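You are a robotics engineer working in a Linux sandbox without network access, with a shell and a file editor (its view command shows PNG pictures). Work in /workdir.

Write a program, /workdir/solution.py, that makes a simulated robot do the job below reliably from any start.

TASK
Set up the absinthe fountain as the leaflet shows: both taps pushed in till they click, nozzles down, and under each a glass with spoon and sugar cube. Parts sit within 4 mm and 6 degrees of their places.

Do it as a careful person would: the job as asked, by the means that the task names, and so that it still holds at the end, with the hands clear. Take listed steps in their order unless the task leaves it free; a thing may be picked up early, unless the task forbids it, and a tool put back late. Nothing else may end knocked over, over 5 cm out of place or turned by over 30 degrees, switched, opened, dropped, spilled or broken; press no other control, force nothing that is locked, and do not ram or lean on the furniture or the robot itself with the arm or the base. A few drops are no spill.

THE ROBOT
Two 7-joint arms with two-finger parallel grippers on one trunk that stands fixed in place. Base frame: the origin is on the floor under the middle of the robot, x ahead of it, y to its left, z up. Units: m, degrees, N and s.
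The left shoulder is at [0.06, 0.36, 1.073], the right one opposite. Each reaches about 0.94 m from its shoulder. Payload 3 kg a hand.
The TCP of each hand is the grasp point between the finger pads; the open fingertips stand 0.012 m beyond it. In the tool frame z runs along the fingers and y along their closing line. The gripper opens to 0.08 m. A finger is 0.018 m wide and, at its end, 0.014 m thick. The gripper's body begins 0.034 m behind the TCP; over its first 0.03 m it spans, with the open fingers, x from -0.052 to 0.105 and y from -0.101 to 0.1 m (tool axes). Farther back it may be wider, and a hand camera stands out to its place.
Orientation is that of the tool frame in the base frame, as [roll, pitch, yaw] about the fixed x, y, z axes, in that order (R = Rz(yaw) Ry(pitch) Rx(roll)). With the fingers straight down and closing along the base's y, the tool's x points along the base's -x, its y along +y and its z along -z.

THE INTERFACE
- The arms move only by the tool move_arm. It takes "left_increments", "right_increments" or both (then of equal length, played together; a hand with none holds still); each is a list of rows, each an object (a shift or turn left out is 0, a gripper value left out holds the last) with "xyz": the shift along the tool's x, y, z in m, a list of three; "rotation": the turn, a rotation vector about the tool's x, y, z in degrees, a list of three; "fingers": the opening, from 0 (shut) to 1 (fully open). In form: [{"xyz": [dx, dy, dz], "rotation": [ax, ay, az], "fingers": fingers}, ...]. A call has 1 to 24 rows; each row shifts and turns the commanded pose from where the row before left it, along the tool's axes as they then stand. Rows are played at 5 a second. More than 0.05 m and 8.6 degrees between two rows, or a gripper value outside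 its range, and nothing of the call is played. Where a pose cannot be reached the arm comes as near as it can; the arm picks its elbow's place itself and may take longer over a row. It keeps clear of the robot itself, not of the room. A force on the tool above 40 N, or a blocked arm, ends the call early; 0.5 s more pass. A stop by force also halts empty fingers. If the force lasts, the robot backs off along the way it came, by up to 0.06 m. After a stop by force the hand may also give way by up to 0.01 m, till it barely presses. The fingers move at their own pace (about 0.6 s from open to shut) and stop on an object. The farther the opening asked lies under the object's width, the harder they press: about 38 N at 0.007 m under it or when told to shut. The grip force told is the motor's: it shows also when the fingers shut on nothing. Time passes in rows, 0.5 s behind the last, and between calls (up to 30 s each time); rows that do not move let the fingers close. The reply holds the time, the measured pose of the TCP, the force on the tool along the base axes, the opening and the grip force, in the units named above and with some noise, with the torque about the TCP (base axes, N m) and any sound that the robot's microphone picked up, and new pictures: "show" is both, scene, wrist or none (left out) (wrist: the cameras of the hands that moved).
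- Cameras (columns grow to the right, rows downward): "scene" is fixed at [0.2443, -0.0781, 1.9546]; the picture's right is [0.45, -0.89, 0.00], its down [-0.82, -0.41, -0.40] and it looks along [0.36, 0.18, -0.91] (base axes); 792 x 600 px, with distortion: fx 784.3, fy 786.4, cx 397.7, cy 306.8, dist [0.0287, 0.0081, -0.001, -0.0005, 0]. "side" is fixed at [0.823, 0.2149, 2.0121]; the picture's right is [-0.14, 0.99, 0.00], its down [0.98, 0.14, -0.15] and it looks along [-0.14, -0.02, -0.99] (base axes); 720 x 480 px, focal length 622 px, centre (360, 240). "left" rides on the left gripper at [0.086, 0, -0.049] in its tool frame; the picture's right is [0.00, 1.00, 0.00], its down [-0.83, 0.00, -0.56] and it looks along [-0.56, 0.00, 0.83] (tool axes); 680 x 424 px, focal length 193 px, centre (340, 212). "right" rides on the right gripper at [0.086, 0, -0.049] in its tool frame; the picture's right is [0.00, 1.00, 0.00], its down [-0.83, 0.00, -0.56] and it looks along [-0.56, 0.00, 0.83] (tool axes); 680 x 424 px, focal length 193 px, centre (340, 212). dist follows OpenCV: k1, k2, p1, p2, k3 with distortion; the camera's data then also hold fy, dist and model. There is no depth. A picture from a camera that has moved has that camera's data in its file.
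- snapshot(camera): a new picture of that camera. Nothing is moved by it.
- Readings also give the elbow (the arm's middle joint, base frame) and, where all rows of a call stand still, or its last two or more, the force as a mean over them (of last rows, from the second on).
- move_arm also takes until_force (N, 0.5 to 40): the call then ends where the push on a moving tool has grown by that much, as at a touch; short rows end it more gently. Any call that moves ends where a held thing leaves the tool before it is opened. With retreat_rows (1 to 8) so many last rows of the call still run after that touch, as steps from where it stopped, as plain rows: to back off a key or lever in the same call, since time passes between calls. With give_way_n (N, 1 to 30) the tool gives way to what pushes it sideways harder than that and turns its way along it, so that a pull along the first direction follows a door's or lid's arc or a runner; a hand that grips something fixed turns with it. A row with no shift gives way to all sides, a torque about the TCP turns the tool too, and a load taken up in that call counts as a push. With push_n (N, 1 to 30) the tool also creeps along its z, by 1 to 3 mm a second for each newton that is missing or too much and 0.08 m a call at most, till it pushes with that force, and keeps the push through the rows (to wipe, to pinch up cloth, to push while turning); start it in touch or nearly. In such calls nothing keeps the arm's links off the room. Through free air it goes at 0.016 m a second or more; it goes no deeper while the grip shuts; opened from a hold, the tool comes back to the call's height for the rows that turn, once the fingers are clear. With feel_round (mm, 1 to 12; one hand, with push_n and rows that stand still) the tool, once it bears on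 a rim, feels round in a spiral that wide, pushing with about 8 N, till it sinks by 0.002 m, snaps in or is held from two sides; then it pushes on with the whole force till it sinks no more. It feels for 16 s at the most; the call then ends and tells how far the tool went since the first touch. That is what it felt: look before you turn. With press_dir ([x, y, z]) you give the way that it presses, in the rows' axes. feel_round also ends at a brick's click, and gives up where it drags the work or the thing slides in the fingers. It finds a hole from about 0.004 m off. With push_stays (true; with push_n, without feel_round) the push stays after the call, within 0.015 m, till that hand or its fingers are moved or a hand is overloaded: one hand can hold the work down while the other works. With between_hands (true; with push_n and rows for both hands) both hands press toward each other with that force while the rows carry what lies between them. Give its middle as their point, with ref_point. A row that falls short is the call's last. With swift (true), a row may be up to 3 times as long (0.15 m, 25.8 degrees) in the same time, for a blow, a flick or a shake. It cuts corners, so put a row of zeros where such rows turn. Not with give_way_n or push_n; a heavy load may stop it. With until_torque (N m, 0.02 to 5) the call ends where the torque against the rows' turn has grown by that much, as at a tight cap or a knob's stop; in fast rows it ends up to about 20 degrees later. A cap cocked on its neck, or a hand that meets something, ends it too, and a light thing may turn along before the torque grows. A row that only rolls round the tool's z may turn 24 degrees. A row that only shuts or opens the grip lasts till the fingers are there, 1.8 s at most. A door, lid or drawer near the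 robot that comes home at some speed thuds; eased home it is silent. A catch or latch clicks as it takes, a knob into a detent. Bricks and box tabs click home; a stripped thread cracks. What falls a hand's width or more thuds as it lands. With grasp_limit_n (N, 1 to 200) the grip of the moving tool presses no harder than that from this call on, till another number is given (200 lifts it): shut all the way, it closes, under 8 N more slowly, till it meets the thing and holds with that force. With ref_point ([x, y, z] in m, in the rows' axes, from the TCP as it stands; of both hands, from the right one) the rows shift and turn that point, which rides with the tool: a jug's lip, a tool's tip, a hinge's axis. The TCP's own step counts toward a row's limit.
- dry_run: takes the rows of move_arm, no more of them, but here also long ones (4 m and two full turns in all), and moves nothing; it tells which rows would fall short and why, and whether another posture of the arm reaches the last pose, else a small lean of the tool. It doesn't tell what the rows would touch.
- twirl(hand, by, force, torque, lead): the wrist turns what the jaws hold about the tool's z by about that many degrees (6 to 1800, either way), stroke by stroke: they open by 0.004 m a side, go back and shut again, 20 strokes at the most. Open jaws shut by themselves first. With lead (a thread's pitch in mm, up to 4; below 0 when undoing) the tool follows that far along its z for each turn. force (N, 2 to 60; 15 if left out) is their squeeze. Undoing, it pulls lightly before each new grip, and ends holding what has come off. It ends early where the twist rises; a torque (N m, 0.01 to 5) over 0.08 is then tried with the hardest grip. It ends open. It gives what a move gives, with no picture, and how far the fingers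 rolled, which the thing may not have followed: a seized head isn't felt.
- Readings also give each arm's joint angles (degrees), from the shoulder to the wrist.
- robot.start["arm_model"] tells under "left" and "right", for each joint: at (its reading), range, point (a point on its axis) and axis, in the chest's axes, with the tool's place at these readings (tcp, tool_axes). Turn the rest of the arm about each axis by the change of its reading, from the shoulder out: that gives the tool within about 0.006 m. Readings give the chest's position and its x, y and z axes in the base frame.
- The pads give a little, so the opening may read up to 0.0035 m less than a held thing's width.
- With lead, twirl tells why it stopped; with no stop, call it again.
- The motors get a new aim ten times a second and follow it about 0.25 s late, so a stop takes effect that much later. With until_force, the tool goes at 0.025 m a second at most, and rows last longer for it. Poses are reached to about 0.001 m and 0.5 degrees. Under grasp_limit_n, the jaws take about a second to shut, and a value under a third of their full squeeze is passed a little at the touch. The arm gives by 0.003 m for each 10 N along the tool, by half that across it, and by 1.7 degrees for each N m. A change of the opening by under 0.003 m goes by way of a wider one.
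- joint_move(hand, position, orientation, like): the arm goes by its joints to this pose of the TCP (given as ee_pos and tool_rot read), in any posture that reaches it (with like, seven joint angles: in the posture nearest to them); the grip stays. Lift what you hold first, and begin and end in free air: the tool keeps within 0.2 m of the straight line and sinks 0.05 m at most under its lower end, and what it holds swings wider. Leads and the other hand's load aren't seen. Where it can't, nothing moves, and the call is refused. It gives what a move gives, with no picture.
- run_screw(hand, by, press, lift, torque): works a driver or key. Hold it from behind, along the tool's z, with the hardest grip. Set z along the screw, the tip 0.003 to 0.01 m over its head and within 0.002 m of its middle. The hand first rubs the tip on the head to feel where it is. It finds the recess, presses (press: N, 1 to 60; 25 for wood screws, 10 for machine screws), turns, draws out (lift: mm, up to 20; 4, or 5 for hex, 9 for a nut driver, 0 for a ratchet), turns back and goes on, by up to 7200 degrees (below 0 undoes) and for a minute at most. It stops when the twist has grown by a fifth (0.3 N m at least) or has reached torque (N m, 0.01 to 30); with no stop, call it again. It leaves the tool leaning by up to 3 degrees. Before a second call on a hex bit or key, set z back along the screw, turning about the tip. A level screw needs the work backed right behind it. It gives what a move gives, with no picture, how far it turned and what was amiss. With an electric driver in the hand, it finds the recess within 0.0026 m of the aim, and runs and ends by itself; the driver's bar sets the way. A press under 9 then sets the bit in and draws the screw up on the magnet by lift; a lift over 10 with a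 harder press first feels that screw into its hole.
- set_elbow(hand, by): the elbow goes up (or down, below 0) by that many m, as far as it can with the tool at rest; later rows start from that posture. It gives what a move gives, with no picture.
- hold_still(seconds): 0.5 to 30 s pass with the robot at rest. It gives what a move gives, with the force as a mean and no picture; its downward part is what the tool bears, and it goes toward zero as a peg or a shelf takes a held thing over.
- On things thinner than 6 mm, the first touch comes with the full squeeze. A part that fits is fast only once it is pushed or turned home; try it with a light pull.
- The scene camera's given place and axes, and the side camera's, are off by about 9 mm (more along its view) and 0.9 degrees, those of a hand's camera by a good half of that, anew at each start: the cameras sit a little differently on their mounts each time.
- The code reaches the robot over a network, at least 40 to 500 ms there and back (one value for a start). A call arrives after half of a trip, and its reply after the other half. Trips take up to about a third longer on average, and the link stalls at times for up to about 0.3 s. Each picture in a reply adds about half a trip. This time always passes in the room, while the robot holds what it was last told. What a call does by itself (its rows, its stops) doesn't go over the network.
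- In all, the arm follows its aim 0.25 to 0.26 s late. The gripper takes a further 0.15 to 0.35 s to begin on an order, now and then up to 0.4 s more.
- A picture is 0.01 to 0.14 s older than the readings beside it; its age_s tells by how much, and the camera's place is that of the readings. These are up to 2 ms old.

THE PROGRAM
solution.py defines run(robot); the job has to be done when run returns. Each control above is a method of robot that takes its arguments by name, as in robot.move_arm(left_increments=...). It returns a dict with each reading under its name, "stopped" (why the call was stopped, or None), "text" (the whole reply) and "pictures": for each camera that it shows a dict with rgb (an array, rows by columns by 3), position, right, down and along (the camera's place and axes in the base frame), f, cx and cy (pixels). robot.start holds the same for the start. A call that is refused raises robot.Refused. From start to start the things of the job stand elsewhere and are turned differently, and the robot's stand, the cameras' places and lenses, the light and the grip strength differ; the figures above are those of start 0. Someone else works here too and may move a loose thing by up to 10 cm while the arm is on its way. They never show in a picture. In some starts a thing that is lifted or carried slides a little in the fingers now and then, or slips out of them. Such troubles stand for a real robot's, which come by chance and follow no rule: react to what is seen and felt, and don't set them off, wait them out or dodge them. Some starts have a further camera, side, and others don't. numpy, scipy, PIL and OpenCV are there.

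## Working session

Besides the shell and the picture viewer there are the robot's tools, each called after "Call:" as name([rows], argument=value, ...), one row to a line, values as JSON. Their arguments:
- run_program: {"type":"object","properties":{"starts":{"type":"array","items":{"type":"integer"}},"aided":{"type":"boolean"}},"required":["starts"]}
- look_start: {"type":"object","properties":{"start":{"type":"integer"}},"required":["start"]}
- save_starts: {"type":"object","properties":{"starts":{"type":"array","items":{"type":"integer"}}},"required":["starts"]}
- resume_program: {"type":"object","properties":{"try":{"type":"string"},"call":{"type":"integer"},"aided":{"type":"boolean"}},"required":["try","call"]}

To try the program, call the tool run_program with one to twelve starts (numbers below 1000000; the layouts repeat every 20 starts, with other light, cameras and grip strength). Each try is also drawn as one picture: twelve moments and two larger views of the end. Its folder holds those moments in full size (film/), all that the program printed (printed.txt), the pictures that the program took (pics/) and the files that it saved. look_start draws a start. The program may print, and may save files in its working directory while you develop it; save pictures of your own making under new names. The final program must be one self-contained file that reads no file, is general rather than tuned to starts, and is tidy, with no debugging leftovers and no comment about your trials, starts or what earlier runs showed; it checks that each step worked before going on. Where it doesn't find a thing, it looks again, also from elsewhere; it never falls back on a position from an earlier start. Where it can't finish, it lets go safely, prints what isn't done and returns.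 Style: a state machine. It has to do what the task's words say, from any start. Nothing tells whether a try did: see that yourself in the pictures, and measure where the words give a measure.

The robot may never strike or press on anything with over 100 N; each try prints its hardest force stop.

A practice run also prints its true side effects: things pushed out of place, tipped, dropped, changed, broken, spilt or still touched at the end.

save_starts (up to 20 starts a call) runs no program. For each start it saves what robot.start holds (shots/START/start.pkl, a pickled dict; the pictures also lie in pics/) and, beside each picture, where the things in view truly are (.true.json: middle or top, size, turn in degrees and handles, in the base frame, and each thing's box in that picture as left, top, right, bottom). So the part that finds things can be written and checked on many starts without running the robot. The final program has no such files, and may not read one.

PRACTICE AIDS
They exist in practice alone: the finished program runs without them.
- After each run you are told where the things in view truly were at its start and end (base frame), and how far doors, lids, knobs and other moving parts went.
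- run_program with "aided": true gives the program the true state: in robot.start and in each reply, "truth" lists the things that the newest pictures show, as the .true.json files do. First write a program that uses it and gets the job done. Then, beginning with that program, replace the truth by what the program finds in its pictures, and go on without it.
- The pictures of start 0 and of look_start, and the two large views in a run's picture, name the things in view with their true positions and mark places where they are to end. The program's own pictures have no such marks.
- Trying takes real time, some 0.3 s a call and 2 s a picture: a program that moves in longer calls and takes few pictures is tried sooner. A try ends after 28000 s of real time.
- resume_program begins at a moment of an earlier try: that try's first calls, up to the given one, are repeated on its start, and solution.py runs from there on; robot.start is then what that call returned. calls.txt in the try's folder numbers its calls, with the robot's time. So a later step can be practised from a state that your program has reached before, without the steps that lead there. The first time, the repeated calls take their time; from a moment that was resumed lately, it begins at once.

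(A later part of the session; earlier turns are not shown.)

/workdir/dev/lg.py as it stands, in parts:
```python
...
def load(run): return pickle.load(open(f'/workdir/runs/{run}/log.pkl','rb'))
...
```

```bash
cd /workdir; cat src/g_hand.py src/h_job.py
```

```text
# ---------------------------------------------------------------- driving a hand

class Setback(Exception):
    """A step did not go as planned; a part may have to be sought because of it."""

    def __init__(self, message, sought=None):
        super().__init__(message)
        self.sought = sought


class Hand:
    """One arm of the robot with its gripper and camera. Moves start from the measured pose."""

    def __init__(self, robot, name, readings):
        self.robot, self.name, self.readings = robot, name, readings
        chest = pose(readings["chest position"])
        chest[:3, :3] = np.transpose(readings["chest axes"])
        self.arm = Arm(readings["arm_model"][name], chest)
        self.correction = np.eye(4)
        self.load, self.held = None, np.eye(4)      # the part in the fingers, and its pose in the tool frame
        self.sounds = []

    def reading(self, name):
        return np.array(self.readings[f"{self.name}_{name}"], float)

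    @property
    def tool(self):
        frame = pose(self.reading("ee_pos"))
        frame[:3, :3] = Rotation.from_euler("xyz", self.reading("tool_rot"), degrees=True).as_matrix()
        return frame

    @property
    def joints(self):
        return self.reading("joint angles")

    @property
    def width(self):
        return float(self.reading("grip_width"))

    def balls(self):
        return self.arm.all_balls(self.joints[None], hand_balls(self.width))[0]

    def call(self, control, **arguments):
        reply = getattr(self.robot, control)(**arguments)
        self.readings.update(reply)
        self.sounds += [line for line in reply["text"].splitlines() if line.startswith("heard")]
        return reply

    def play(self, rows, **options):
        """Play rows in as few calls as may be; gives the reason if they were stopped."""
        for index in range(0, len(rows), 24):
            reply = self.call("move_arm", **{f"{self.name}_increments": rows[index:index + 24]}, **options)
            if reply["stopped"]:
                return reply["stopped"]
        return None

    def rows(self, waypoints, stride):
        path = dense([self.tool, *waypoints], stride, min(7.5, 400 * stride))
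        return [{"xyz": step[:3, 3].tolist(),
                 "rotation": Rotation.from_matrix(step[:3, :3]).as_rotvec(degrees=True).tolist()}
                for step in inverse(path[:-1]) @ path[1:]]

    def move(self, *waypoints, stride=0.025):
        """Move along straight lines through free air."""
        stopped = self.play(self.rows(waypoints, stride))
        distance, angle = gap(self.tool, waypoints[-1])
        if stopped or distance > 8 * MM or angle > 4:
            raise Setback(f"the {self.name} hand did not get through ({stopped or 'it fell short'})")

    def settle(self, goal, tolerance=0.35 * MM):
        """Take up what the arm has missed of a pose."""
        for _ in range(4):
            distance, angle = gap(self.tool, goal)
            if distance < tolerance and angle < 0.3:
                return
            self.move(goal, stride=0.012)

    def feel(self, goal, force, stride):
        """Move toward a pose until the push has grown by the force; tells whether it did."""
        return bool(self.play(self.rows([goal], stride), until_force=force))

    def set_fingers(self, width, **options):
        self.play([{"fingers": float(np.clip(width / 0.08, 0, 1))}], **options)

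    def take_posture(self, joints):
        """Go to a posture along a straight line of the joints, or else take the tool along the same curve."""
        for step in np.linspace(self.joints, joints, int(np.abs(joints - self.joints).max() / 45) + 2)[1:]:
            tool = self.arm.forward(step[None])[0][0]
            turn = Rotation.from_matrix(tool[:3, :3]).as_euler("xyz", degrees=True)
            try:
                reply = self.call("joint_move", hand=self.name, position=tool[:3, 3].tolist(),
                                  orientation=turn.tolist(), like=step.tolist())
            except self.robot.Refused:
                self.move(*self.arm.forward(np.linspace(self.joints, step, 6)[1:])[0])
                continue
            if reply["stopped"]:
                raise Setback(f"the {self.name} arm was stopped ({reply['stopped']})")

    def force(self):
        self.call("hold_still", seconds=0.6)
        return self.reading("force")

    def look(self):
        reply = self.call("move_arm", **{f"{self.name}_increments": [{}]}, show="wrist")
        load = self.load and Part(self.load.kind, self.tool @ self.held)
        return View(self.name, reply["pictures"][self.name], self.tool, self.width, self.correction, load)


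def vantages(hand, view, part, obstacles):
    """Free poses near a hand's own from which it would see most of a part, each unlike those before it."""
    directions = unit(np.array([step for step in itertools.product((-1, 0, 1), (-1, 0, 1), (0, 1)) if any(step)]))
    start, shifts = hand.tool, 0.04 * directions
    ways = shifted(np.tile(start, (len(shifts), 4, 1, 1)), shifts[:, None] * np.linspace(0.25, 1, 4)[:, None])
    body = hand_balls(hand.width)
    if hand.load:
        body = np.vstack([body, posed(hand.held, skin(hand.load.kind))])
    wanted = min(obstacles.clearance(posed(start, body)[None])[0] - 0.5 * MM, 8 * MM)
    _, through = hand.arm.follow(np.tile(hand.joints, (len(ways), 1)), ways.transpose(1, 0, 2, 3))
    free = through & (obstacles.clearance(posed(ways, body)).min(1) > wanted) & (hand.arm.spare_reach(ways[:, -1]) > 4 * MM)
    others = [other for other in obstacles.parts if other is not part]
    merits = {k: Edges(part.kind, part.frame, [view.moved_to(ways[k, -1])], others, 1).weights.sum() for k in np.flatnonzero(free)}
    chosen = []
    for k in sorted(merits, key=merits.get, reverse=True):
        if all(directions[k] @ directions[other] < 0.4 for other in chosen):
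            chosen.append(k)
    return ways[chosen, -1]


def viewpoints(planner, point, count):
    """Hands and postures from which a point on the table is seen from several sides, high over loose things."""
    tools = np.array([tool_pose(point, azimuth, lean) @ pose((-0.05, 0, -height / np.cos(np.radians(lean))))
                      for azimuth in range(-120, 121, 30) for lean in (0, 20, 40) for height in (0.17, 0.22)])
    eyes = (tools @ CAMERA_MOUNT)[:, :3, 3]
    marks = point + np.array([(x, y, 0.02) for x in (-0.07, 0, 0.07) for y in (-0.07, 0, 0.07)])
    tall = [part for part in planner.parts if part.placed]
    blind = np.array([np.any([part.kind.covers(carry(inverse(part.frame), marks), carry(inverse(part.frame), eye), 5 * MM)
                              for part in tall] + [np.zeros(len(marks))], axis=0).mean() for eye in eyes])
    options = []
    for name, arm in planner.arms.items():
        obstacles = planner.obstacles(name)
        joints, reached = arm.postures(tools)
        for k, seed in zip(*np.nonzero(reached & (arm.leeway(joints) > 8))):
            if obstacles.clearance(arm.all_balls(joints[k, seed][None], hand_balls(0.08)))[0] > 0.025:
                cost = (3 * blind[k] + 5 * np.linalg.norm(eyes[k] - point) + np.abs(joints[k, seed, [2, 4, 6]]).sum() / 400
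                        + 2 * np.linalg.norm(eyes[k, :2] - arm.shoulder[:2]))
                options.append((cost, name, k, joints[k, seed]))
    chosen = []
    while options and len(chosen) < count:
        chosen.append(min(options, key=lambda option: option[0]))
        options = [option for option in options if np.linalg.norm(eyes[option[2]] - eyes[chosen[-1][2]]) > 0.09]
    return sorted(((name, posture) for _, name, _, posture in chosen), key=lambda item: item[0])


# ---------------------------------------------------------------- the job

SURVEY = {
    "left": [((0.55, 0.30, 1.05), 0, 0), ((0.62, 0.33, 1.00), -40, 15), ((0.66, 0.12, 0.98), -20, -10),
             ((0.72, 0.15, 1.00), 80, 0), ((0.76, 0.22, 0.98), 0, 25), ((0.80, 0.34, 1.00), 30, 0),
             ((0.66, 0.36, 1.00), 55, 10)],
    "right": [((0.55, -0.20, 1.05), 0, 0), ((0.62, -0.25, 1.00), 40, 15), ((0.68, 0.00, 0.98), 20, -10),
              ((0.72, -0.05, 1.00), -80, 0), ((0.76, -0.08, 0.98), 0, 25), ((0.82, -0.20, 0.98), -20, 0),
              ((0.66, -0.26, 0.96), -30, 0)]}
PARK = {"left": tool_pose((0.42, 0.33, 1.08)), "right": tool_pose((0.42, -0.35, 1.08))}
INVENTORY = [BASE, TAP_BLOCK, DISH, GLOBE, STEM, BASKET, GLASS, GLASS, TAP, TAP, SPOON, SPOON, SPOON_REST, LID, CUBE, CUBE]
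FIXTURES = (TAP_BLOCK, DISH, SPOON_REST)
SQUEEZE = {GLASS: 20, CUBE: 20}                            # N; the others take the full grip
SEATING_FORCE = {BASE: 12, SPOON: 2, CUBE: 2}              # N; 4 for the others
BLOCKED_AT = {STEM: 8, GLOBE: 7, BASKET: 8, LID: 4}        # mm short of its place at which a part has not gone in
FEELERS = [(0, 0), (1, 0), (-1, 0), (0, 1), (0, -1), (1, 1), (-1, -1), (1, -1), (-1, 1), (2, 0), (-2, 0), (0, 2), (0, -2)]
MOST_SETBACKS, MOST_MOVES = 14, 45

State = Enum("State", "SURVEY FIND PLAN_NEXT APPROACH LOOK SEARCH GRIP CARRY AIM SEAT PUSH_HOME RELEASE CHECK "
                      "RECOVER INSPECT FINISH DONE")


class Job:
    """The state machine. Each state is the method of its name, which gives the next state."""

    def __init__(self, robot):
        readings = dict(robot.start)
        self.hands = {name: Hand(robot, name, readings) for name in HANDS}
        self.steps, self.parts, self.views = leaflet_steps(), [], []
        self.rest, self.room, self.planner = {}, None, None
        self.plan, self.trail, self.sought = None, [], None
        self.surveys = self.moves = self.setbacks = self.inspections = 0

    def run(self):
        state = State.SURVEY
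        while state is not State.DONE:
            try:
                state = getattr(self, state.name.lower())()
            except Setback as setback:
                print(f"Setback in {state.name}: {setback}.")
                self.setbacks, self.sought = self.setbacks + 1, setback.sought
                if state is State.FINISH:
                    state = State.DONE
                else:
                    state = State.RECOVER if self.planner and self.setbacks <= MOST_SETBACKS else State.FINISH
        undone = [step.name for step in self.steps if not step.part]
        print(f"Not done: {', '.join(undone)}." if undone else "The fountain is set up.")

    # ------------------------------------------------------------ helpers

    @property
    def hand(self):
        return self.hands[self.plan.hand]

    def others(self, part):
        return [other for other in self.parts if other is not part]

    def obstacles(self, hand):
        other, = (other for other in self.hands.values() if other is not hand)
        return Obstacles(self.room, self.others(hand.load), other.balls())

    def travel(self, hand, posture):
        """Take an empty hand to a posture, with the other one out of the way."""
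        for other in self.hands.values():
            if other is not hand:
                self.park(other)
        self.go(hand, posture)

    def go(self, hand, posture):
        path = hand.arm.joint_path(hand.joints, posture, hand_balls(hand.width), self.obstacles(hand))
        if path is None:
            raise Setback(f"no free way for the {hand.name} arm")
        for joints in path:
            hand.take_posture(joints)

    def park(self, hand):
        if gap(hand.tool, PARK[hand.name])[0] > 0.04:
            self.go(hand, self.rest[hand.name])

    def look_at(self, point, count):
        """Pictures of a point from several sides."""
        views = []
        for name, posture in viewpoints(self.planner, point, count):
            self.travel(self.hands[name], posture)
            views.append(self.hands[name].look())
        return views

    def look_round(self, part, count):
        """A picture from where the hand is, and some from those poses nearby that show most of a part."""
        hand, start = self.hand, self.hand.tool
        views = [hand.look()]
        for tool in vantages(hand, views[0], part, self.obstacles(hand))[:count]:
            hand.move(tool, stride=0.012)
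            views.append(hand.look())
            hand.move(start, stride=0.012)
        return views

    def measure(self, part, views, shift, turn):
        """Correct the pose of a part by the views; tells whether they show it there."""
        frame, match = fit(part.kind, part.frame, views, self.others(part), level_freedom(part.kind, shift, turn))
        if match > LEAST_MATCH:
            part.frame = frame
        return match > LEAST_MATCH

    def relocate(self, part, views, low, high):
        """Look for a part anywhere between two corners; the base takes along what stands on it."""
        if part.kind is BASE and self.steps[0].part:
            load = [other for other in self.parts if other.placed]
        else:
            load = [part]
        found = best_part(part.kind, views, [other for other in self.parts if other not in load], self.room.table, low, high)
        if found:
            change = found.frame @ inverse(part.frame)
            for other in load:
                other.frame = change @ other.frame
        return bool(found)

    def check_grip(self):
        if abs(self.hand.width - self.plan.grasp.width + MM) > 4 * MM:
            raise Setback(f"the {self.plan.part.kind.name} is not in the fingers")

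    def aimed(self, shift=(0, 0, 0)):
        """The tool's pose at which the held part is at its target, shifted."""
        return shifted(self.plan.target, shift) @ inverse(self.hand.held)

    def lower(self, tool):
        """Lower the held part until it bears; gives how far the tool stays above a pose."""
        hand, kind = self.hand, self.plan.part.kind
        hand.feel(raised(tool, -5 * MM), SEATING_FORCE.get(kind, 4), MM if kind in (SPOON, CUBE) else 1.5 * MM)
        return hand.tool[2, 3] - tool[2, 3]

    def let_go(self):
        hand = self.hand
        hand.load = None
        hand.set_fingers(self.plan.grasp.release)
        hand.move(*way_out(hand.tool)[1:], stride=0.01)

    def put_back(self):
        """Carry the held part back along its way, and set it down where it came from."""
        hand, path = self.hand, dense(self.trail)
        nearest = int(np.argmin(np.linalg.norm(path[:, :3, 3] - hand.tool[:3, 3], axis=1)))
        hover = raised(path[0], first_lift(self.plan.part.kind))
        hand.move(*[tool for tool in path[:nearest + 1][::-1] if gap(tool, path[0])[0] > gap(hover, path[0])[0]], hover)
        hand.settle(hover)
        self.lower(path[0])
        self.plan.part.frame = self.plan.origin
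        self.let_go()

    # ------------------------------------------------------------ states

    def survey(self):
        """Take pictures all over the table, calibrate the cameras by them and measure the room."""
        for name in reversed(HANDS):
            self.hands[name].move(PARK[name], stride=0.04)
        shift = np.array([-0.02, 0.025 * (-1) ** self.surveys, 0.01]) * min(self.surveys, 1)
        for name, hand in self.hands.items():
            for position, azimuth, lean in SURVEY[name]:
                hand.move(tool_pose(position + shift, azimuth, lean), stride=0.04)
                self.views.append(hand.look())
            hand.move(PARK[name], stride=0.04)
            self.rest[name] = hand.joints
        self.surveys += 1
        self.views = self.views[-20:]
        corrections, cloud = calibrate(self.views)
        for name, hand in self.hands.items():
            hand.correction = corrections[name]
        self.room = measure_room(self.views, cloud)
        return State.FIND

    def find(self):
        self.parts, missing = [], []
        for kind in INVENTORY:
            part = best_part(kind, self.views, self.parts, self.room.table, *self.room.corners())
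            if part:
                self.parts.append(part)
            elif kind not in FIXTURES or self.surveys == 1:
                missing.append(kind.name)
        if missing:
            print(f"Not found: {', '.join(missing)}.")
            return State.SURVEY if self.surveys < 3 else State.FINISH
        self.views = []
        self.planner = Planner({name: hand.arm for name, hand in self.hands.items()},
                               {name: hand.balls() for name, hand in self.hands.items()},
                               self.room, self.parts, self.steps)
        return State.PLAN_NEXT

    def plan_next(self):
        first, base = self.steps[0], self.planner.base
        if not self.steps[1].part:
            base.placed = self.planner.base_stands_well()
            first.part = base if base.placed else None
        if not self.planner.due():
            return State.INSPECT
        self.moves += 1
        self.plan = self.planner.next_move() if self.moves <= MOST_MOVES else None
        if not self.plan:
            print(f"No way found to set the {self.planner.due()[0].name}.")
            return State.FINISH
        return State.APPROACH

    def approach(self):
        self.hand.set_fingers(self.plan.grasp.opening)
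        self.travel(self.hand, self.plan.posture)
        self.hand.settle(raised(self.plan.part.frame @ self.plan.grasp.frame, LOOK_HEIGHT), MM)
        return State.LOOK

    def look(self):
        part = self.plan.part
        if not self.measure(part, self.look_round(part, 1), 5, 10):
            print(f"The {part.kind.name} is no longer where it was.")
            self.sought = part
            return State.SEARCH
        return State.GRIP

    def search(self):
        """Look for a part round where it was, and then all over the table."""
        part, (low, high) = self.sought, self.room.corners()
        point = np.r_[part.position[:2], self.room.table]
        views = self.look_at(point, 3)
        near = [other for other in self.parts if (other.kind is BASE or not other.placed) and other is not part
                and np.linalg.norm(other.position[:2] - point[:2]) < 0.15]
        for other in [other for other in near if not self.measure(other, views, 3, 4)]:
            self.relocate(other, views, other.position[:2] - 0.13, other.position[:2] + 0.13)
        if self.relocate(part, views, point[:2] - 0.15, point[:2] + 0.15):
            return State.PLAN_NEXT
        for y in np.linspace(low[1], high[1], 6)[1:-1]:
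            views += self.look_at(np.array([(low[0] + high[0]) / 2, y, self.room.table]), 2)
        if self.relocate(part, views, low, high):
            return State.PLAN_NEXT
        print(f"The {part.kind.name} was not found again.")
        return State.FINISH

    def grip(self):
        hand, part, grasp = self.hand, self.plan.part, self.plan.grasp
        tool = part.frame @ grasp.frame
        hand.settle(raised(tool, LOOK_HEIGHT - 0.015), MM)
        if hand.feel(tool, 4, 0.005):
            raise Setback(f"the fingers met something on the way to the {part.kind.name}")
        hand.settle(tool)
        hand.set_fingers(0, grasp_limit_n=SQUEEZE.get(part.kind, 200))
        self.check_grip()
        missed = inverse(hand.tool) @ tool
        tilt = Rotation.from_matrix(missed[:3, :3]).as_rotvec(degrees=True)[1]
        hand.load, hand.held = part, pose(missed[:3, 3] * (1, 0, 1), (0, tilt, 0)) @ inverse(grasp.frame)
        self.plan.origin, self.trail = part.frame, [hand.tool]
        self.views = [hand.look()]
        return State.CARRY

    def carry(self):
        hand, plan = self.hand, self.plan
        hover = shifted(plan.target, plan.goal.hover)
        waypoints = [raised(plan.origin, first_lift(plan.part.kind))] + plan.route.waypoints(plan.origin, hover)
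        self.trail += [frame @ inverse(hand.held) for frame in waypoints]
        hand.move(self.trail[1], stride=0.008)
        self.check_grip()
        hand.move(*self.trail[2:], stride=0.008 if plan.part.kind is BASE else 0.018)
        self.check_grip()
        return State.AIM

    def aim(self):
        """Measure what is to bear the part, and how the part sits in the fingers."""
        hand, plan, step = self.hand, self.plan, self.plan.goal.step
        if step and step.host:
            host = step.host.part
            views = self.look_round(host, 2 if step.kind is TAP else 1)
            if not self.measure(host, views, 3, 3) and not self.measure(self.planner.base, views, 3, 3):
                raise Setback(f"the {step.host.name} is not where it was", self.planner.base)
            plan.goal = step.goal(self.planner.base.frame)
        else:
            views = [hand.look()]
        self.check_grip()
        return State.PUSH_HOME if step and step.kind is TAP else State.SEAT

    def seat(self):
        """Lower the part into its place; where it does not go in, feel round for the way."""
        hand, plan = self.hand, self.plan
        limit = BLOCKED_AT.get(plan.part.kind, 8) * MM if plan.goal.step else np.inf
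        for x, y in FEELERS:
            shift = np.array([x, y, 0]) * 1.6 * MM
            hand.settle(self.aimed(plan.goal.hover + shift))
            short = self.lower(self.aimed(shift))
            self.check_grip()
            if short < limit:
                return State.RELEASE
            hand.move(raised(hand.tool, 8 * MM), stride=0.004)
        raise Setback(f"the {plan.part.kind.name} did not go in")

    def push_home(self):
        """Push the tap in until it clicks; the sideways force tells where the bore is if it sticks."""
        hand, frame = self.hand, self.plan.goal.frame
        along, across = frame[:3, 0], frame[:3, 1:3]
        offset, feelers = np.zeros(2), iter(FEELERS[1:])
        for _ in range(12):
            shift = across @ offset
            hand.settle(self.aimed(shift - 0.014 * along), 0.2 * MM)
            idle = hand.force()
            hand.sounds.clear()
            hand.feel(self.aimed(shift + 0.001 * along), 1.8, 0.8 * MM)
            if (hand.tool[:3, 3] - self.aimed()[:3, 3]) @ along > -3 * MM and not hand.sounds:
                hand.feel(self.aimed(shift + 0.009 * along), 4.5, 0.6 * MM)
            self.check_grip()
            if any("snap" in sound or "click" in sound for sound in hand.sounds):
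                hand.settle(self.aimed(shift))
                return State.RELEASE
            sideways = (hand.force() - idle) @ across
            hand.move(self.aimed(shift - 0.014 * along), stride=0.002)
            if np.linalg.norm(sideways) > 0.6:
                offset = offset + unit(sideways) * 0.8 * MM
            else:
                offset = np.array(next(feelers)) * 1.4 * MM
        hand.move(self.aimed(self.plan.goal.hover), stride=0.004)
        raise Setback("the tap did not click")

    def release(self):
        part, goal = self.plan.part, self.plan.goal
        part.frame = goal.frame
        self.let_go()
        return State.CHECK

    def check(self):
        """See that the part has come to rest in its place."""
        part, goal = self.plan.part, self.plan.goal
        if not self.measure(part, self.look_round(part, 1), 4, 6):
            print(f"The {part.kind.name} is not seen where it was put.")
            self.sought = part
            return State.SEARCH
        distance, angle = gap(part.frame, goal.frame)
        if goal.step and (part.kind is BASE or (distance < 3 * MM and angle < 4.5)):
            goal.step.part, part.placed = part, True
        elif goal.step:
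            print(f"The {goal.step.name} is off by {distance / MM:.1f} mm and {angle:.1f} degrees.")
        return State.PLAN_NEXT

    def recover(self):
        hand, plan = self.hand, self.plan
        self.planner.failed.append((plan.hand, plan.grasp))
        if hand.load and hand.width > plan.grasp.width - 5 * MM:
            self.put_back()
        elif hand.load or plan.part.distance(hand.tool[None, :3, 3])[0] < 0.02:
            if hand.load:
                plan.part.frame = upright(np.r_[(hand.tool @ hand.held)[:2, 3], self.room.table])
            hand.load, self.sought = None, hand.load
            hand.set_fingers(plan.grasp.opening)
            hand.move(raised(hand.tool @ pose((0, 0, -0.02)), 0.03), stride=0.01)
        return State.SEARCH if self.sought else State.PLAN_NEXT

    def inspect(self):
        return State.FINISH

    def finish(self):
        for hand in self.hands.values():
            if hand.load:
                self.put_back()
            if self.planner:
                self.park(hand)
        return State.DONE


def run(robot):
    Job(robot).run()
```

```bash
cd /workdir; cat dev/spy.py dev/lg.py dev/opt.py; cat /tmp/t3.py; cat /tmp/tr.sh; ls runs; cat dev/plantest.py
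```

```text
# ---- development spy
import pickle,time,traceback,sys
np.set_printoptions(precision=1,suppress=True,linewidth=200)
KIND={'fountain base':BASE,'fountain stem':STEM,'fountain globe':GLOBE,'ice basket':BASKET,'fountain lid':LID,'absinthe glass':GLASS,'absinthe spoon':SPOON,'sugar cube':CUBE,'fountain tap':TAP,'tap block':TAP_BLOCK,'spoon rest':SPOON_REST,'sugar dish':DISH}
def from_truth(t):
    k=KIND[t['name']];c=np.array(t['centre'],float);yaw=t['yaw']
    if k is SPOON: return Part(k,upright([c[0],c[1],t['foot_top_z'][0]],yaw+180)@pose((.028,0,0)))
    if k is TAP: return Part(k,upright([c[0],c[1],t['foot_top_z'][0]+.030],yaw+90)@pose((-.018,0,0)))
    return Part(k,upright([c[0],c[1],t['foot_top_z'][0]],yaw))
def desc(p):
    t=p.part.frame@p.grasp.frame;u=p.target@p.grasp.frame
    az=lambda t:np.degrees(np.arctan2(-t[1,0],-t[0,0]))
    n=p.goal.step.name if p.goal.step else '~'+p.part.kind.name
    return f"{n}@{p.part.position[0]:.2f},{p.part.position[1]:.2f}>{p.target[0,3]:.2f},{p.target[1,3]:.2f}:{p.hand[0].upper()}{180-tilt_of(t):.0f}({az(t):.0f}>{az(u):.0f}){p.cost:.1f}"
T0=time.time();LOG=[];SPY={'state':'','job':None,'truth':[],'calls':0};TR=open('trace.txt','w')
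def note(*a): print(*a,file=TR,flush=True)
def err(kind,frame):
    T=[t for t in SPY['truth'] if KIND.get(t['name']) is kind and 'size' in t]
    if not T: return ''
    t=min(T,key=lambda t:np.linalg.norm(from_truth(t).position-frame[:3,3]));q=from_truth(t)
    a=wrap(yaw_of(frame)-yaw_of(q.frame),kind.period) if kind.period else 0
    return f"err{(frame[:3,3]-q.position)*1e3} yaw{a:.1f} tilt{t['tilt']}"
_call=Hand.call
def call(self,control,**a):
    try: r=_call(self,control,**a)
    except self.robot.Refused as e: note('     REFUSED',control,e,self.joints,a.get('like'));raise
    SPY['calls']+=1
    if r.get('truth') and r.get('pictures'): SPY['truth']=r['truth']
    odd=[l for l in r['text'].split('\n') if l.startswith('heard')]
    if r['stopped'] or odd: note('     stop' if r['stopped'] else '     ',SPY['calls'],str(r['stopped'])[11:].replace('the force on the tool changed by as much as was asked','asked')[:60 if 'as was asked' not in str(r['stopped']) else 28],odd,self.reading('force'))
    return r
Hand.call=call
_look=Hand.look
def look(self):
    v=_look(self);J=SPY['job']
    LOG.append(dict(state=SPY['state'],move=J.moves,call=SPY['calls'],hand=self.name,png=cv2.imencode('.png',v.rgb)[1].tobytes(),f=v.focal,centre=v.centre,tool=v.tool,opening=v.opening,
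      correction=self.correction,load=v.load and (v.load.kind.name,v.load.frame),truth=SPY['truth'],parts=[(p.kind.name,p.frame,p.placed) for p in J.parts if p is not self.load],
      part=J.plan and (J.plan.part.kind.name,J.plan.part.frame),step=J.plan and J.plan.goal.step and J.plan.goal.step.name))
    if v.load: note('     held',v.load.kind.name,'w%.1f'%(v.opening*1e3),err(v.load.kind,v.load.frame))
    return v
Hand.look=look
_measure=Job.measure
def measure(self,part,views,shift,turn):
    global fit
    before=part.frame;keep=fit;M=[]
    def fit(*a,**k):
        r=keep(*a,**k);M.append(r[1]);return r
    try: ok=_measure(self,part,views,shift,turn)
    finally: fit=keep
    note('     measure',part.kind.name,len(views),'m%.2f'%M[-1],'d',(part.position-before[:3,3])*1e3,'%.1f'%wrap(yaw_of(part.frame)-yaw_of(before)),err(part.kind,part.frame))
    return ok
Job.measure=measure
_lower=Job.lower
def lower(self,tool):
    r=_lower(self,tool);note('     lower %.1f'%(r*1e3));return r
Job.lower=lower
_force=Hand.force
def force(self):
    r=_force(self);J=SPY['job'];note('     force',r,J.plan and self.load and (inverse(J.plan.goal.frame)@self.tool@self.held)[:3,3]*1e3);return r
Hand.force=force
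def spy(name):
    f=getattr(Job,name)
    def g(self):
        SPY['state']=name;SPY['job']=self;t=time.process_time();c=SPY['calls']
        if name in('search','recover','finish','inspect','survey','push_home'): note('  ',name,c)
        try: r=f(self)
        except Setback as e: note('   SETBACK',name,e);raise
        if name=='plan_next' and r is State.APPROACH: note(self.moves,desc(self.plan),'call',c,'t%.0f'%self.hand.readings['t'],'cpu%.0f'%(time.process_time()-t))
        if name=='find': note('found',len(self.parts),'cpu%.0f'%(time.process_time()-t),self.room)
        return r
    setattr(Job,name,g)
for s in State:
    if s is not State.DONE: spy(s.name.lower())
_run=run
def run(robot):
    try: _run(robot)
    except Exception: traceback.print_exc(file=sys.stdout);note(traceback.format_exc())
    finally: pickle.dump(LOG,open('log.pkl','wb'));note('cpu',time.process_time(),'calls',SPY['calls'],'wall',time.time()-T0,'t',SPY['job'].hands['left'].readings['t'])
exec(open('/workdir/dev/dv.py').read())
K={k.name:k for k in KIND.values()}
def load(run): return pickle.load(open(f'/workdir/runs/{run}/log.pkl','rb'))
def view_of(e):
    rgb=cv2.imdecode(np.frombuffer(e['png'],np.uint8),1)
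    return View(e['hand'],dict(rgb=rgb,f=e['f'],cx=e['centre'][0]+.5,cy=e['centre'][1]+.5),e['tool'],e['opening'],e['correction'],e['load'] and Part(K[e['load'][0]],e['load'][1]))
def parts_of(e): return [Part(K[n],f,p) for n,f,p in e['parts']]
def true_parts(e): return [from_truth(t) for t in e['truth'] if t['name'] in KIND and 'size' in t]
def nearest_true(e,kind,frame):
    T=[p for p in true_parts(e) if p.kind is kind]
    return min(T,key=lambda p:gap(p.frame,frame)[0]) if T else None
def groups(run,states):
    L=load(run);out=[]
    for key,g in itertools.groupby(L,key=lambda e:(e['move'],e['state'])):
        if key[1] in states: out.append(list(g))
    return out
def error(kind,frame,true):
    a=wrap(yaw_of(frame)-yaw_of(true.frame),kind.period) if kind.period else 0
    return np.r_[(frame[:3,3]-true.position)*1e3,a]
RUNS=[f'022_start{s}' for s in (0,3,4,6,7,9)]
def room_in(run):
    import re
    s=open(f'/workdir/runs/{run}/trace.txt').read();s=s[s.index('Room('):];s=s[:s.index(']]))')+4]
    return eval(s.replace('array(','np.array(').replace('np.np.','np.'))
HOST={'stem':'base','globe':'stem','basket':'globe','lid':'basket','glass':'base','spoon':'glass','cube':'spoon','tap':'globe'}
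def cases(kindname,runs=None):
    out=[]
    for run in runs or RUNS:
        for g in groups(run,('look','aim','check')):
            e=g[0]
            if e['state']=='aim':
                if not e['step'] or HOST.get(e['part'][0])!=kindname: continue
                fr=min([f for n,f,p in e['parts'] if n==kindname],key=lambda f:gap(f,e['load'][1])[0])
            elif e['part'][0]==kindname: fr=e['part'][1]
            else: continue
            t=nearest_true(e,K[kindname],fr)
            if t is None or gap(t.frame,fr)[0]>.012: continue
            out.append((run[-2:]+e['state'][0]+str(e['move']),g,fr,t.frame))
    return out
def evaluate(C,kind,label='',show=1.8):
    E={};bad=[]
    for name,g,fr,t in C:
        others=[Part(kind if n==kind.name else K[n],f) for n,f,p in g[0]['parts'] if gap(f,fr)[0]>1e-6]
        s,tt={'look':(5,10),'aim':(3,3),'check':(4,6)}[g[0]['state']]
        f,m=fit(kind,fr,[view_of(e) for e in g],others,level_freedom(kind,s,tt))
        e=error(kind,f,Part(kind,t));E.setdefault(g[0]['state'],[]).append(np.r_[np.hypot(*e[:2]),abs(e[3]),m])
        if np.hypot(*e[:2])>show: bad.append('%s:%.1f'%(name,np.hypot(*e[:2])))
    print(label,kind.name,*['%s n%d rms%.2f max%.1f yaw%.1f m%.2f/%.2f |'%(s,len(v),np.sqrt(np.mean(np.array(v)[:,0]**2)),np.max(np.array(v)[:,0]),np.max(np.array(v)[:,1]),np.mean(np.array(v)[:,2]),np.min(np.array(v)[:,2])) for s,v in E.items()],*bad,flush=True)
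exec(open('/workdir/dev/lg.py').read())
def prep(kind,states=('look','check'),n=40):
    D=[]
    for name,g,fr,t in cases(kind.name):
        if g[0]['state'] not in states: continue
        others=[Part(K[n_],f) for n_,f,p in g[0]['parts'] if gap(f,fr)[0]>1e-6]
        vs=[view_of(e) for e in g]
        for v in vs: v.colour=None
        D.append([vs,others,t])
    return D[::max(1,len(D)//n)]
def score(kind,D):
    tot=0;W=0
    for vs,others,t in D:
        e=Edges(kind,t,vs,others,3.5)
        on=e.votes[:,np.abs(e.offsets)<=.5]@np.array([.25,.5,.25]);be=e.votes[:,np.abs(e.offsets)>=2.5].mean(1)
        tot+=(on-be)@e.weights/(e.weights.sum()+15)
    return tot/len(D)
def descend(make,p,D,steps=(.8,.4),keys=None):
    best=score(make(**p),D);print('start %.3f'%best)
    for st in steps:
        for k in keys or p:
            for d in (st,-st):
                moved=False
                while True:
                    q=dict(p);q[k]=round(q[k]+d,2)
                    try: s=score(make(**q),D)
                    except Exception: break
                    if s>best+2e-4: best,p,moved=s,q,True
                    else: break
                if moved: break
        print('%.3f'%best,p,flush=True)
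    return p
def prep_survey(kind,n=2):
    D=[]
    for run in RUNS:
        L=load(run);C={e['hand']:e['correction'] for e in L[14:]};S=L[:14]
        for e in S: e['correction']=C[e['hand']]
        T=[]
        for e in S:
            for p in true_parts(e):
                if all(q.kind is not p.kind or gap(q.frame,p.frame)[0]>.005 for q in T): T.append(p)
        V=[view_of(e) for e in S]
        for p in T:
            if p.kind is kind:
                vs=best_views(kind,p.frame,V,n)
                for v in vs: v.colour=None
                D.append([vs,[q for q in T if q is not p],p.frame])
    return D
exec(open('/workdir/dev/lg.py').read())
def grip_freedom(kind,tool,frame,s=6,t=5):
    arm=frame[:3,3]-tool[:3,3]
    rows=[np.r_[s*tool[:3,0],0,0,0],np.r_[s*tool[:3,2],0,0,0],np.r_[np.cross(np.radians(t)*tool[:3,1],arm)/MM,t*tool[:3,1]]]
    if kind is TAP: rows.append(np.r_[0,0,0,12*frame[:3,0]])
    return np.array(rows)
def track(r,vs,pen):
    k,f0=r.load.kind,r.load.frame
    fr=grip_freedom(k,r.tool,f0)
    first=Edges(k,f0,[r],[],3);now=[Edges(k,f0,[v],[],23) for v in vs]
    pattern=first.votes-first.votes.mean(1,keepdims=True)
    votes=np.mean([e.votes for e in now if len(e.votes)==len(pattern)],0)
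    e=copy.copy(first);e.offsets=now[0].offsets[6:-6]
    e.votes=np.einsum('ijk,ik->ij',np.lib.stride_tricks.sliding_window_view(votes,13,1),pattern)
    e.votes=ndimage.gaussian_filter1d(e.votes,0.7,axis=1)
    own=(pattern**2).sum(1)@e.weights
    best=np.zeros(len(fr))
    for size in (1,.3,.1):
        trials=best+size*np.array(list(itertools.product(np.linspace(-1,1,9),repeat=len(fr))))
        sc=e.support(trials@fr)/own
        j=np.argmax(sc-pen*(trials**2).sum(1));best=trials[j]
    return best,fr,sc[j],e.support(np.zeros((1,6)))[0]/own
np.set_printoptions(precision=1)
for run in sys.argv[1:]:
  G=groups(run,('grip','aim'))
  for a,b in zip(G,G[1:]):
    if a[0]['state']=='grip' and b[0]['state']=='aim' and a[0]['move']==b[0]['move']:
        k=K[a[0]['load'][0]];r=view_of(a[0]);vs=[view_of(e).moved_to(r.tool) for e in b];f0=r.load.frame
        for v in vs: v.opening=r.opening
        best,fr,s1,s0=track(r,vs,.03)
        T=lambda e:inverse(e['tool'])[:3,:3]@(nearest_true(e,k,e['load'][1]).position-e['load'][1][:3,3])*1e3
        te=np.mean([T(e) for e in b],0)-T(a[0])
        fe=r.tool[:3,:3].T@(best@fr)[:3]
        if s1>1.08*s0 or np.abs(te).max()>1.3 or s1<.35: print(run[-1],k.name[:5].ljust(5),best*[6,6,5,12][:len(best)],'%.2f/%.2f'%(s1,s0),'org true',te[[0,2]],'fit',fe[[0,2]])
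#!/bin/bash
# tr.sh run from-regex to-regex
awk -v a="$2" -v b="$3" '$0~a{f=1} f&&b!=""&&$0~b{exit} f' /workdir/runs/$1/trace.txt | sed -e 's/^     / /; s/(left hand): //; s/(right hand): //; s/asked;[^[]*/ask /; s/  */ /g; s/\[ /[/g; s/ tilt0//; s/ yaw-\?0\.0//' | cut -c1-150
002_start2
003_start0
004_start0
004_start6
005_start0
006_start0
007_start0
008_start0
009_start0
010_start0
011_start0
012_start0
013_start0
014_start21
014_start22
014_start24
014_start25
014_start26
014_start28
014_start31
014_start33
014_start35
014_start36
015_start0
016_start0
017_start6
018_start6
019_start6
020_start0
020_start4
021_start0
022_start0
022_start3
022_start4
022_start6
022_start7
022_start9
023_start0
023_start3
import time
exec(open('/workdir/dev/dv.py').read())
def desc(p):
    t=p.part.frame@p.grasp.frame;u=p.target@p.grasp.frame
    az=lambda t:np.degrees(np.arctan2(-t[1,0],-t[0,0]))
    n=p.goal.step.name.replace('left ','l').replace('right ','r')[:4] if p.goal.step else '~'+p.part.kind.name[:3]
    at='' if p.goal.step and p.part.kind is not BASE else '@%.2f,%.2f'%tuple(p.target[:2,3])
    return f"{n}{at}:{p.hand[0].upper()}{180-tilt_of(t):.0f}({az(t):.0f}>{az(u):.0f}){p.cost:.1f}"
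PJ={'left':[19,-35,-13,150,-9,64,12],'right':[-19,-35,13,150,9,64,-12]}
def simulate(st,P):
    arms=arms_of(start_of(st));room=room_of(st)
    parked={h:arms[h].all_balls(np.array([PJ[h]],float),hand_balls(.08))[0] for h in HANDS}
    S=leaflet_steps();pl=Planner(arms,parked,room,P,S);out=[];t=time.time()
    out.append('[%.0f]'%(pl.spare_reach(pl.base.frame[None])[0]*1e3))
    if pl.base_stands_well(): S[0].part=pl.base;pl.base.placed=True
    while pl.due() and len(out)<25:
        p=pl.next_move()
        if not p:
            s=pl.due()[0];out.append(s.name.upper()+'!!');part=pl.loose(s.kind)[0];g=s.goal(pl.base.frame)
        else: out.append(desc(p));part=p.part;g=p.goal
        part.frame=g.frame
        if g.step: g.step.part=part;part.placed=True
    print(st,' '.join(out),'t%.0f'%(time.time()-t),flush=True)
if __name__=='__main__':
  for st in map(int,sys.argv[1:]): simulate(st,truth_parts(st))
```

```bash
cd /workdir; cat dev/dv.py dev/findtest.py dev/bench.py; ls shots/0 shots/0/pics; ls runs/022_start0; cat runs/022_start4/printed.txt | head; grep -h -A3 "Room(" runs/022_start4/trace.txt
```

```text
import sys,pickle,os
sys.path.insert(0,'/workdir');sys.path.insert(0,'/workdir/dev')
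import glob
exec(''.join(open(f).read() for f in sorted(glob.glob('/workdir/src/*.py'))))
np.set_printoptions(precision=2,suppress=True,linewidth=200)
KIND={'fountain base':BASE,'fountain stem':STEM,'fountain globe':GLOBE,'ice basket':BASKET,'fountain lid':LID,'absinthe glass':GLASS,'absinthe spoon':SPOON,'sugar cube':CUBE,'fountain tap':TAP,'tap block':TAP_BLOCK,'spoon rest':SPOON_REST,'sugar dish':DISH}
def from_truth(t):
    k=KIND[t['name']];c=np.array(t['centre'],float);yaw=t['yaw']
    if k is SPOON: return Part(k,upright([c[0],c[1],t['foot_top_z'][0]],yaw+180)@pose((.028,0,0)))
    if k is TAP: return Part(k,upright([c[0],c[1],t['foot_top_z'][0]+.030],yaw+90)@pose((-.018,0,0)))
    return Part(k,upright([c[0],c[1],t['foot_top_z'][0]],yaw))
def truth_parts(start):
    import truthlib
    return [from_truth(t) for t in truthlib.things(start) if t['name'] in KIND]
def corr(e): return pose(np.array(e[:3])*MM,e[3:])
def draw(view,parts,others=None,box=None,sc=3,focus=None):
    """overlay; picture turned upright"""
    pts=[]
    for p in parts:
        P,_,w=p.kind.outline(carry(inverse(p.frame),view.eye));P=carry(p.frame,P)
        uv,ins=view.project(P);ins&=~view.hidden(P,[o for o in (others or parts) if o is not p]);pts.append(uv[ins])
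    if box is None:
        a=np.vstack(pts if focus is None else [pts[focus]])
        if len(a)==0: return np.zeros((10,10,3),np.uint8)
        box=np.r_[np.maximum(a.min(0)-10,0),np.minimum(a.max(0)+10,[680,424])].astype(int)
    if sc<0: sc=-sc/max(box[2]-box[0],box[3]-box[1])
    im=cv2.resize(view.rgb[box[1]:box[3],box[0]:box[2],::-1].copy(),None,fx=sc,fy=sc,interpolation=cv2.INTER_CUBIC)
    im=(255*(im/255.)**.75).astype(np.uint8)
    for uv in np.vstack(pts):
        q=((uv-box[:2]+.5)*sc-.5)*16;cv2.circle(im,(int(q[0]),int(q[1])),10,(255,0,255),-1,cv2.LINE_AA,4)
    return im[::-1,::-1].copy()
def sheet(ims,W=1500,f='/tmp/a.png'):
    rows=[[]];w=0
    for i in ims:
        if w+i.shape[1]>W and rows[-1]: rows.append([]);w=0
        rows[-1].append(i);w+=i.shape[1]+3
    R=[np.hstack([np.pad(i,((0,max(j.shape[0] for j in r)-i.shape[0]+3),(0,3),(0,0))) for i in r]) for r in rows]
    W=max(r.shape[1] for r in R);cv2.imwrite(f,np.vstack([np.pad(r,((0,0),(0,W-r.shape[1]),(0,0))) for r in R]))
def xviews(run,E):
    L=pickle.load(open(f'/workdir/runs/{run}/log.pkl','rb'))
    return [View(h,r['pictures'][h],tool_of(r,h),r.get(h+'_grip_width',.08),corr(E[h])) for t,h,r in L]
E0={'left':[-1.83,1.8,-1.33,-.24,.13,.15],'right':[-3.89,-8.38,-.45,-.06,.28,-.44]}
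E6={'left':[-1.93,-1.01,5.65,.14,.39,.07],'right':[-4.02,.57,-1.99,-.25,.14,.17]}
def start_of(st): return pickle.load(open(f'/workdir/shots/{st%20}/start.pkl','rb'))
def arms_of(s):
    chest=pose(s['chest position']);chest[:3,:3]=np.transpose(s['chest axes'])
    return {h:Arm(s['arm_model'][h],chest) for h in HANDS}
DISHY={0:-.135,1:-.285,2:-.135,3:-.135,4:-.185,5:-.235,6:-.285,7:-.085,8:-.235,9:-.235,10:-.135,11:-.185,12:-.135,13:-.185,14:-.185,15:-.135,16:-.285,17:-.285,18:-.285,19:-.285}
def room_of(st):
    d=DISHY[st%20]
    by=[p for p in truth_parts(st%20) if p.kind is BASE][0].position[1]
    return Room(.74,.511,.93,d-.143,d+.864,upright((1.005,by+.04,.87))@pose(turn=(0,-60,0)))

def tool_of(r,h):
    f=pose(r[h+'_ee_pos']);f[:3,:3]=Rotation.from_euler('xyz',r[h+'_tool_rot'],degrees=True).as_matrix();return f
SURV=(21,22,24,25,26,28,31,33,35,36)
def survey_of(st):
    L=pickle.load(open(f'/workdir/runs/014_start{st}/log.pkl','rb'));C,cloud,val=pickle.load(open(f'/workdir/runs/014_start{st}/cal.pkl','rb'))
    return [View(h,r['pictures'][h],tool_of(r,h),.08,C[h]) for t,h,r in L],cloud
import time
exec(open('/workdir/dev/dv.py').read())
INV=[(BASE,1),(TAP_BLOCK,1),(DISH,1),(GLOBE,1),(STEM,1),(BASKET,1),(GLASS,2),(TAP,2),(SPOON,2),(SPOON_REST,1),(LID,1),(CUBE,2)]
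for st in map(int,sys.argv[1:]):
    V,cloud=survey_of(st);room=measure_room(V,cloud);T=truth_parts(st%20);P=[];out=[];t0=time.time()
    for k,n in INV:
        t=time.time()
        C=candidates(k,V,P,room.table,(room.front-.02,room.right),(room.back+.02,room.wall),3+2*n);got=0;txt=''
        for sc,p in C:
            if overlaps(p,P) or any(o.kind is k and np.linalg.norm(o.position-p.position)<.02 for o in P): continue
            if got==n: txt+=' |%.2f'%sc;break
            p.frame=true_turn(p,V,P);P.append(p);got+=1
            tt=[q for q in T if q.kind is k]
            if not tt: txt+=' %.2f(?)'%sc;continue
            q=min(tt,key=lambda q:np.linalg.norm(q.position-p.position));d=(p.position-q.position)*1e3;a=wrap(yaw_of(p.frame)-yaw_of(q.frame),k.period) if k.period else 0
            txt+=' %.2f(%.1f,%.1f,%.1f;%.0f)'%(sc,*d,a)+('!!!' if np.abs(d).max()>3 or abs(a)>5 else '')
        out.append(k.name[-5:]+txt)
    print(st,'t%.0f'%(time.time()-t0),'; '.join(out),flush=True)

# ---- tap bench
_steps=leaflet_steps
def leaflet_steps():
    S=_steps()
    for s in S[3:11]: s.part=Part(s.kind,pose((5,5,5)),True)
    return S
Planner.clear_ahead=lambda self:None
Planner.scene_before0=Planner.scene_before
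def bench(self):
    hand,frame=self.hand,self.plan.goal.frame
    along,across=frame[:3,0],frame[:3,1:3]
    def where(): return (inverse(frame)@hand.tool@hand.held)[:3,3]*1e3
    for method in ('plain','give','round'):
        for off in ((0,0),(1.5,0),(-1.5,0),(0,1.5),(0,-1.5),(3,0),(-3,0),(0,3),(0,-3)):
            sh=across@np.array(off)*MM
            hand.settle(self.aimed(sh-.014*along),.2*MM);hand.sounds.clear();t=hand.readings['t']
            try:
                if method=='plain': st=hand.play(hand.rows([self.aimed(sh+.009*along)],1*MM),until_force=7)
                if method=='give': st=hand.play(hand.rows([self.aimed(sh+.009*along)],1*MM),until_force=7,give_way_n=1.5)
                if method=='round':
                    hand.move(self.aimed(sh-.012*along),stride=.002)
                    st=hand.play([{}]*4,push_n=5,feel_round=4,press_dir=(hand.tool[:3,:3].T@along).tolist())
            except self.hands['left'].robot.Refused as e: print('refused',e);break
            w=where();txt=[l[:150] for l in hand.readings['text'].split('\n') if 'felt' in l or 'feel' in l or 'gave' in l]
            print(method,off,w,'ang%.1f'%gap(hand.tool,self.aimed())[1],hand.reading('force')@frame[:3,:3],'stop' if st else '',[s[7:] for s in hand.sounds],'%.0fs'%(hand.readings['t']-t),txt if off in((0,0),(3,0)) else '',end=' ')
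            hand.sounds.clear()
            hand.move(shifted(hand.tool,(-14-w[0])*MM*along),stride=.002);print([s[7:] for s in hand.sounds])
        hand.look();print('  truth',[(t['name'][-5:],t['centre'],t['yaw'],t['tilt']) for t in SPY['truth'] if t['name'] in('fountain base','fountain globe')],err(TAP,hand.tool@hand.held),'aim',err(GLOBE,self.steps[2].part.frame))
    hand.load=None
    return State.DONE
Job.push_home=bench
shots/0:
pics
start.pkl

shots/0/pics:
000_left.json
000_left.png
000_left.true.json
000_right.json
000_right.png
000_right.true.json
000_scene.json
000_scene.png
000_scene.true.json
000_side.json
000_side.png
000_side.true.json
calls.txt
film
film.png
log.pkl
pics
printed.txt
solution.py
trace.txt
Setback in CARRY: the left hand did not get through (stopped in row 22 (left hand): the held thing left the tool; the commanded pose is now the measured one).
Setback in CARRY: the right hand did not get through (stopped in row 5 (right hand): the held thing left the tool; the commanded pose is now the measured one).
The fountain is set up.
found 16 cpu85 Room(table=np.float64(0.7395711318531488), front=0.5114972591400146, back=np.float64(0.900801739345689), right=-0.3289967179298401, wall=0.6790103316307068, leaflet=array([[ 0.5,  0. , -0.9,  1. ],
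       [-0. ,  1. ,  0. ,  0.2],
       [ 0.9,  0. ,  0.5,  0.9],
       [ 0. ,  0. ,  0. ,  1. ]]))
```

```bash
cd /workdir; python3 - <<'E'
exec(open('/workdir/dev/lg.py').read())
L=load('022_start4')
for t in L[-1]['truth']:
    print({k:v for k,v in t.items() if k not in('box',)})
E
```

```text
{'name': 'fountain base', 'centre': [0.75, 0.165, 0.76], 'size': [0.29, 0.13, 0.04], 'yaw': -91.0, 'tilt': 0, 'foot_top_z': [0.74, 0.78]}
{'name': 'fountain stem', 'centre': [0.75, 0.165, 0.828], 'size': [0.054, 0.054, 0.145], 'yaw': -91.0, 'tilt': 0, 'foot_top_z': [0.756, 0.901]}
{'name': 'fountain globe', 'centre': [0.75, 0.165, 0.948], 'size': [0.1, 0.1, 0.135], 'yaw': 89.0, 'tilt': 0, 'foot_top_z': [0.881, 1.016]}
{'name': 'ice basket', 'centre': [0.75, 0.164, 0.989], 'size': [0.058, 0.057, 0.077], 'yaw': 25.0, 'tilt': 0, 'foot_top_z': [0.951, 1.028]}
{'name': 'fountain lid', 'centre': [0.75, 0.163, 1.041], 'size': [0.06, 0.06, 0.043], 'yaw': -140.0, 'tilt': 0, 'foot_top_z': [1.02, 1.063]}
{'name': 'absinthe glass', 'centre': [0.752, 0.26, 0.805], 'size': [0.06, 0.058, 0.099], 'yaw': 123.0, 'tilt': 0, 'foot_top_z': [0.756, 0.855]}
{'name': 'absinthe spoon', 'centre': [0.722, 0.262, 0.856], 'size': [0.148, 0.035, 0.002], 'yaw': 179.0, 'tilt': 0, 'foot_top_z': [0.855, 0.857]}
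{'name': 'sugar cube', 'centre': [0.752, 0.262, 0.865], 'size': [0.016, 0.016, 0.016], 'yaw': 88.0, 'tilt': 0, 'foot_top_z': [0.857, 0.873]}
{'name': 'absinthe glass', 'centre': [0.75, 0.067, 0.805], 'size': [0.06, 0.058, 0.099], 'yaw': -81.0, 'tilt': 0, 'foot_top_z': [0.756, 0.855]}
{'name': 'absinthe spoon', 'centre': [0.718, 0.067, 0.856], 'size': [0.148, 0.035, 0.002], 'yaw': 179.0, 'tilt': 0, 'foot_top_z': [0.855, 0.857]}
{'name': 'sugar cube', 'centre': [0.748, 0.067, 0.865], 'size': [0.016, 0.016, 0.016], 'yaw': 178.0, 'tilt': 0, 'foot_top_z': [0.857, 0.873]}
{'name': 'fountain tap', 'centre': [0.751, 0.244, 0.939], 'size': [0.024, 0.059, 0.051], 'yaw': 179.0, 'tilt': 90, 'foot_top_z': [0.91, 0.969]}
{'name': 'fountain tap', 'centre': [0.749, 0.085, 0.939], 'size': [0.024, 0.059, 0.051], 'yaw': -1.0, 'tilt': 90, 'foot_top_z': [0.91, 0.969]}
{'name': 'tap block', 'centre': [0.595, 0.165, 0.753], 'size': [0.17, 0.064, 0.026], 'yaw': -89.0, 'tilt': 0, 'foot_top_z': [0.74, 0.766]}
{'name': 'spoon rest', 'centre': [0.759, -0.065, 0.748], 'size': [0.11, 0.08, 0.017], 'yaw': -80.0, 'tilt': 0, 'foot_top_z': [0.74, 0.757]}
{'name': 'leaflet', 'centre': [1.0, 0.22, 0.873], 'size': [0.42, 0.193, 0.265], 'yaw': -91.0, 'tilt': 0, 'foot_top_z': [0.74, 1.005]}
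```

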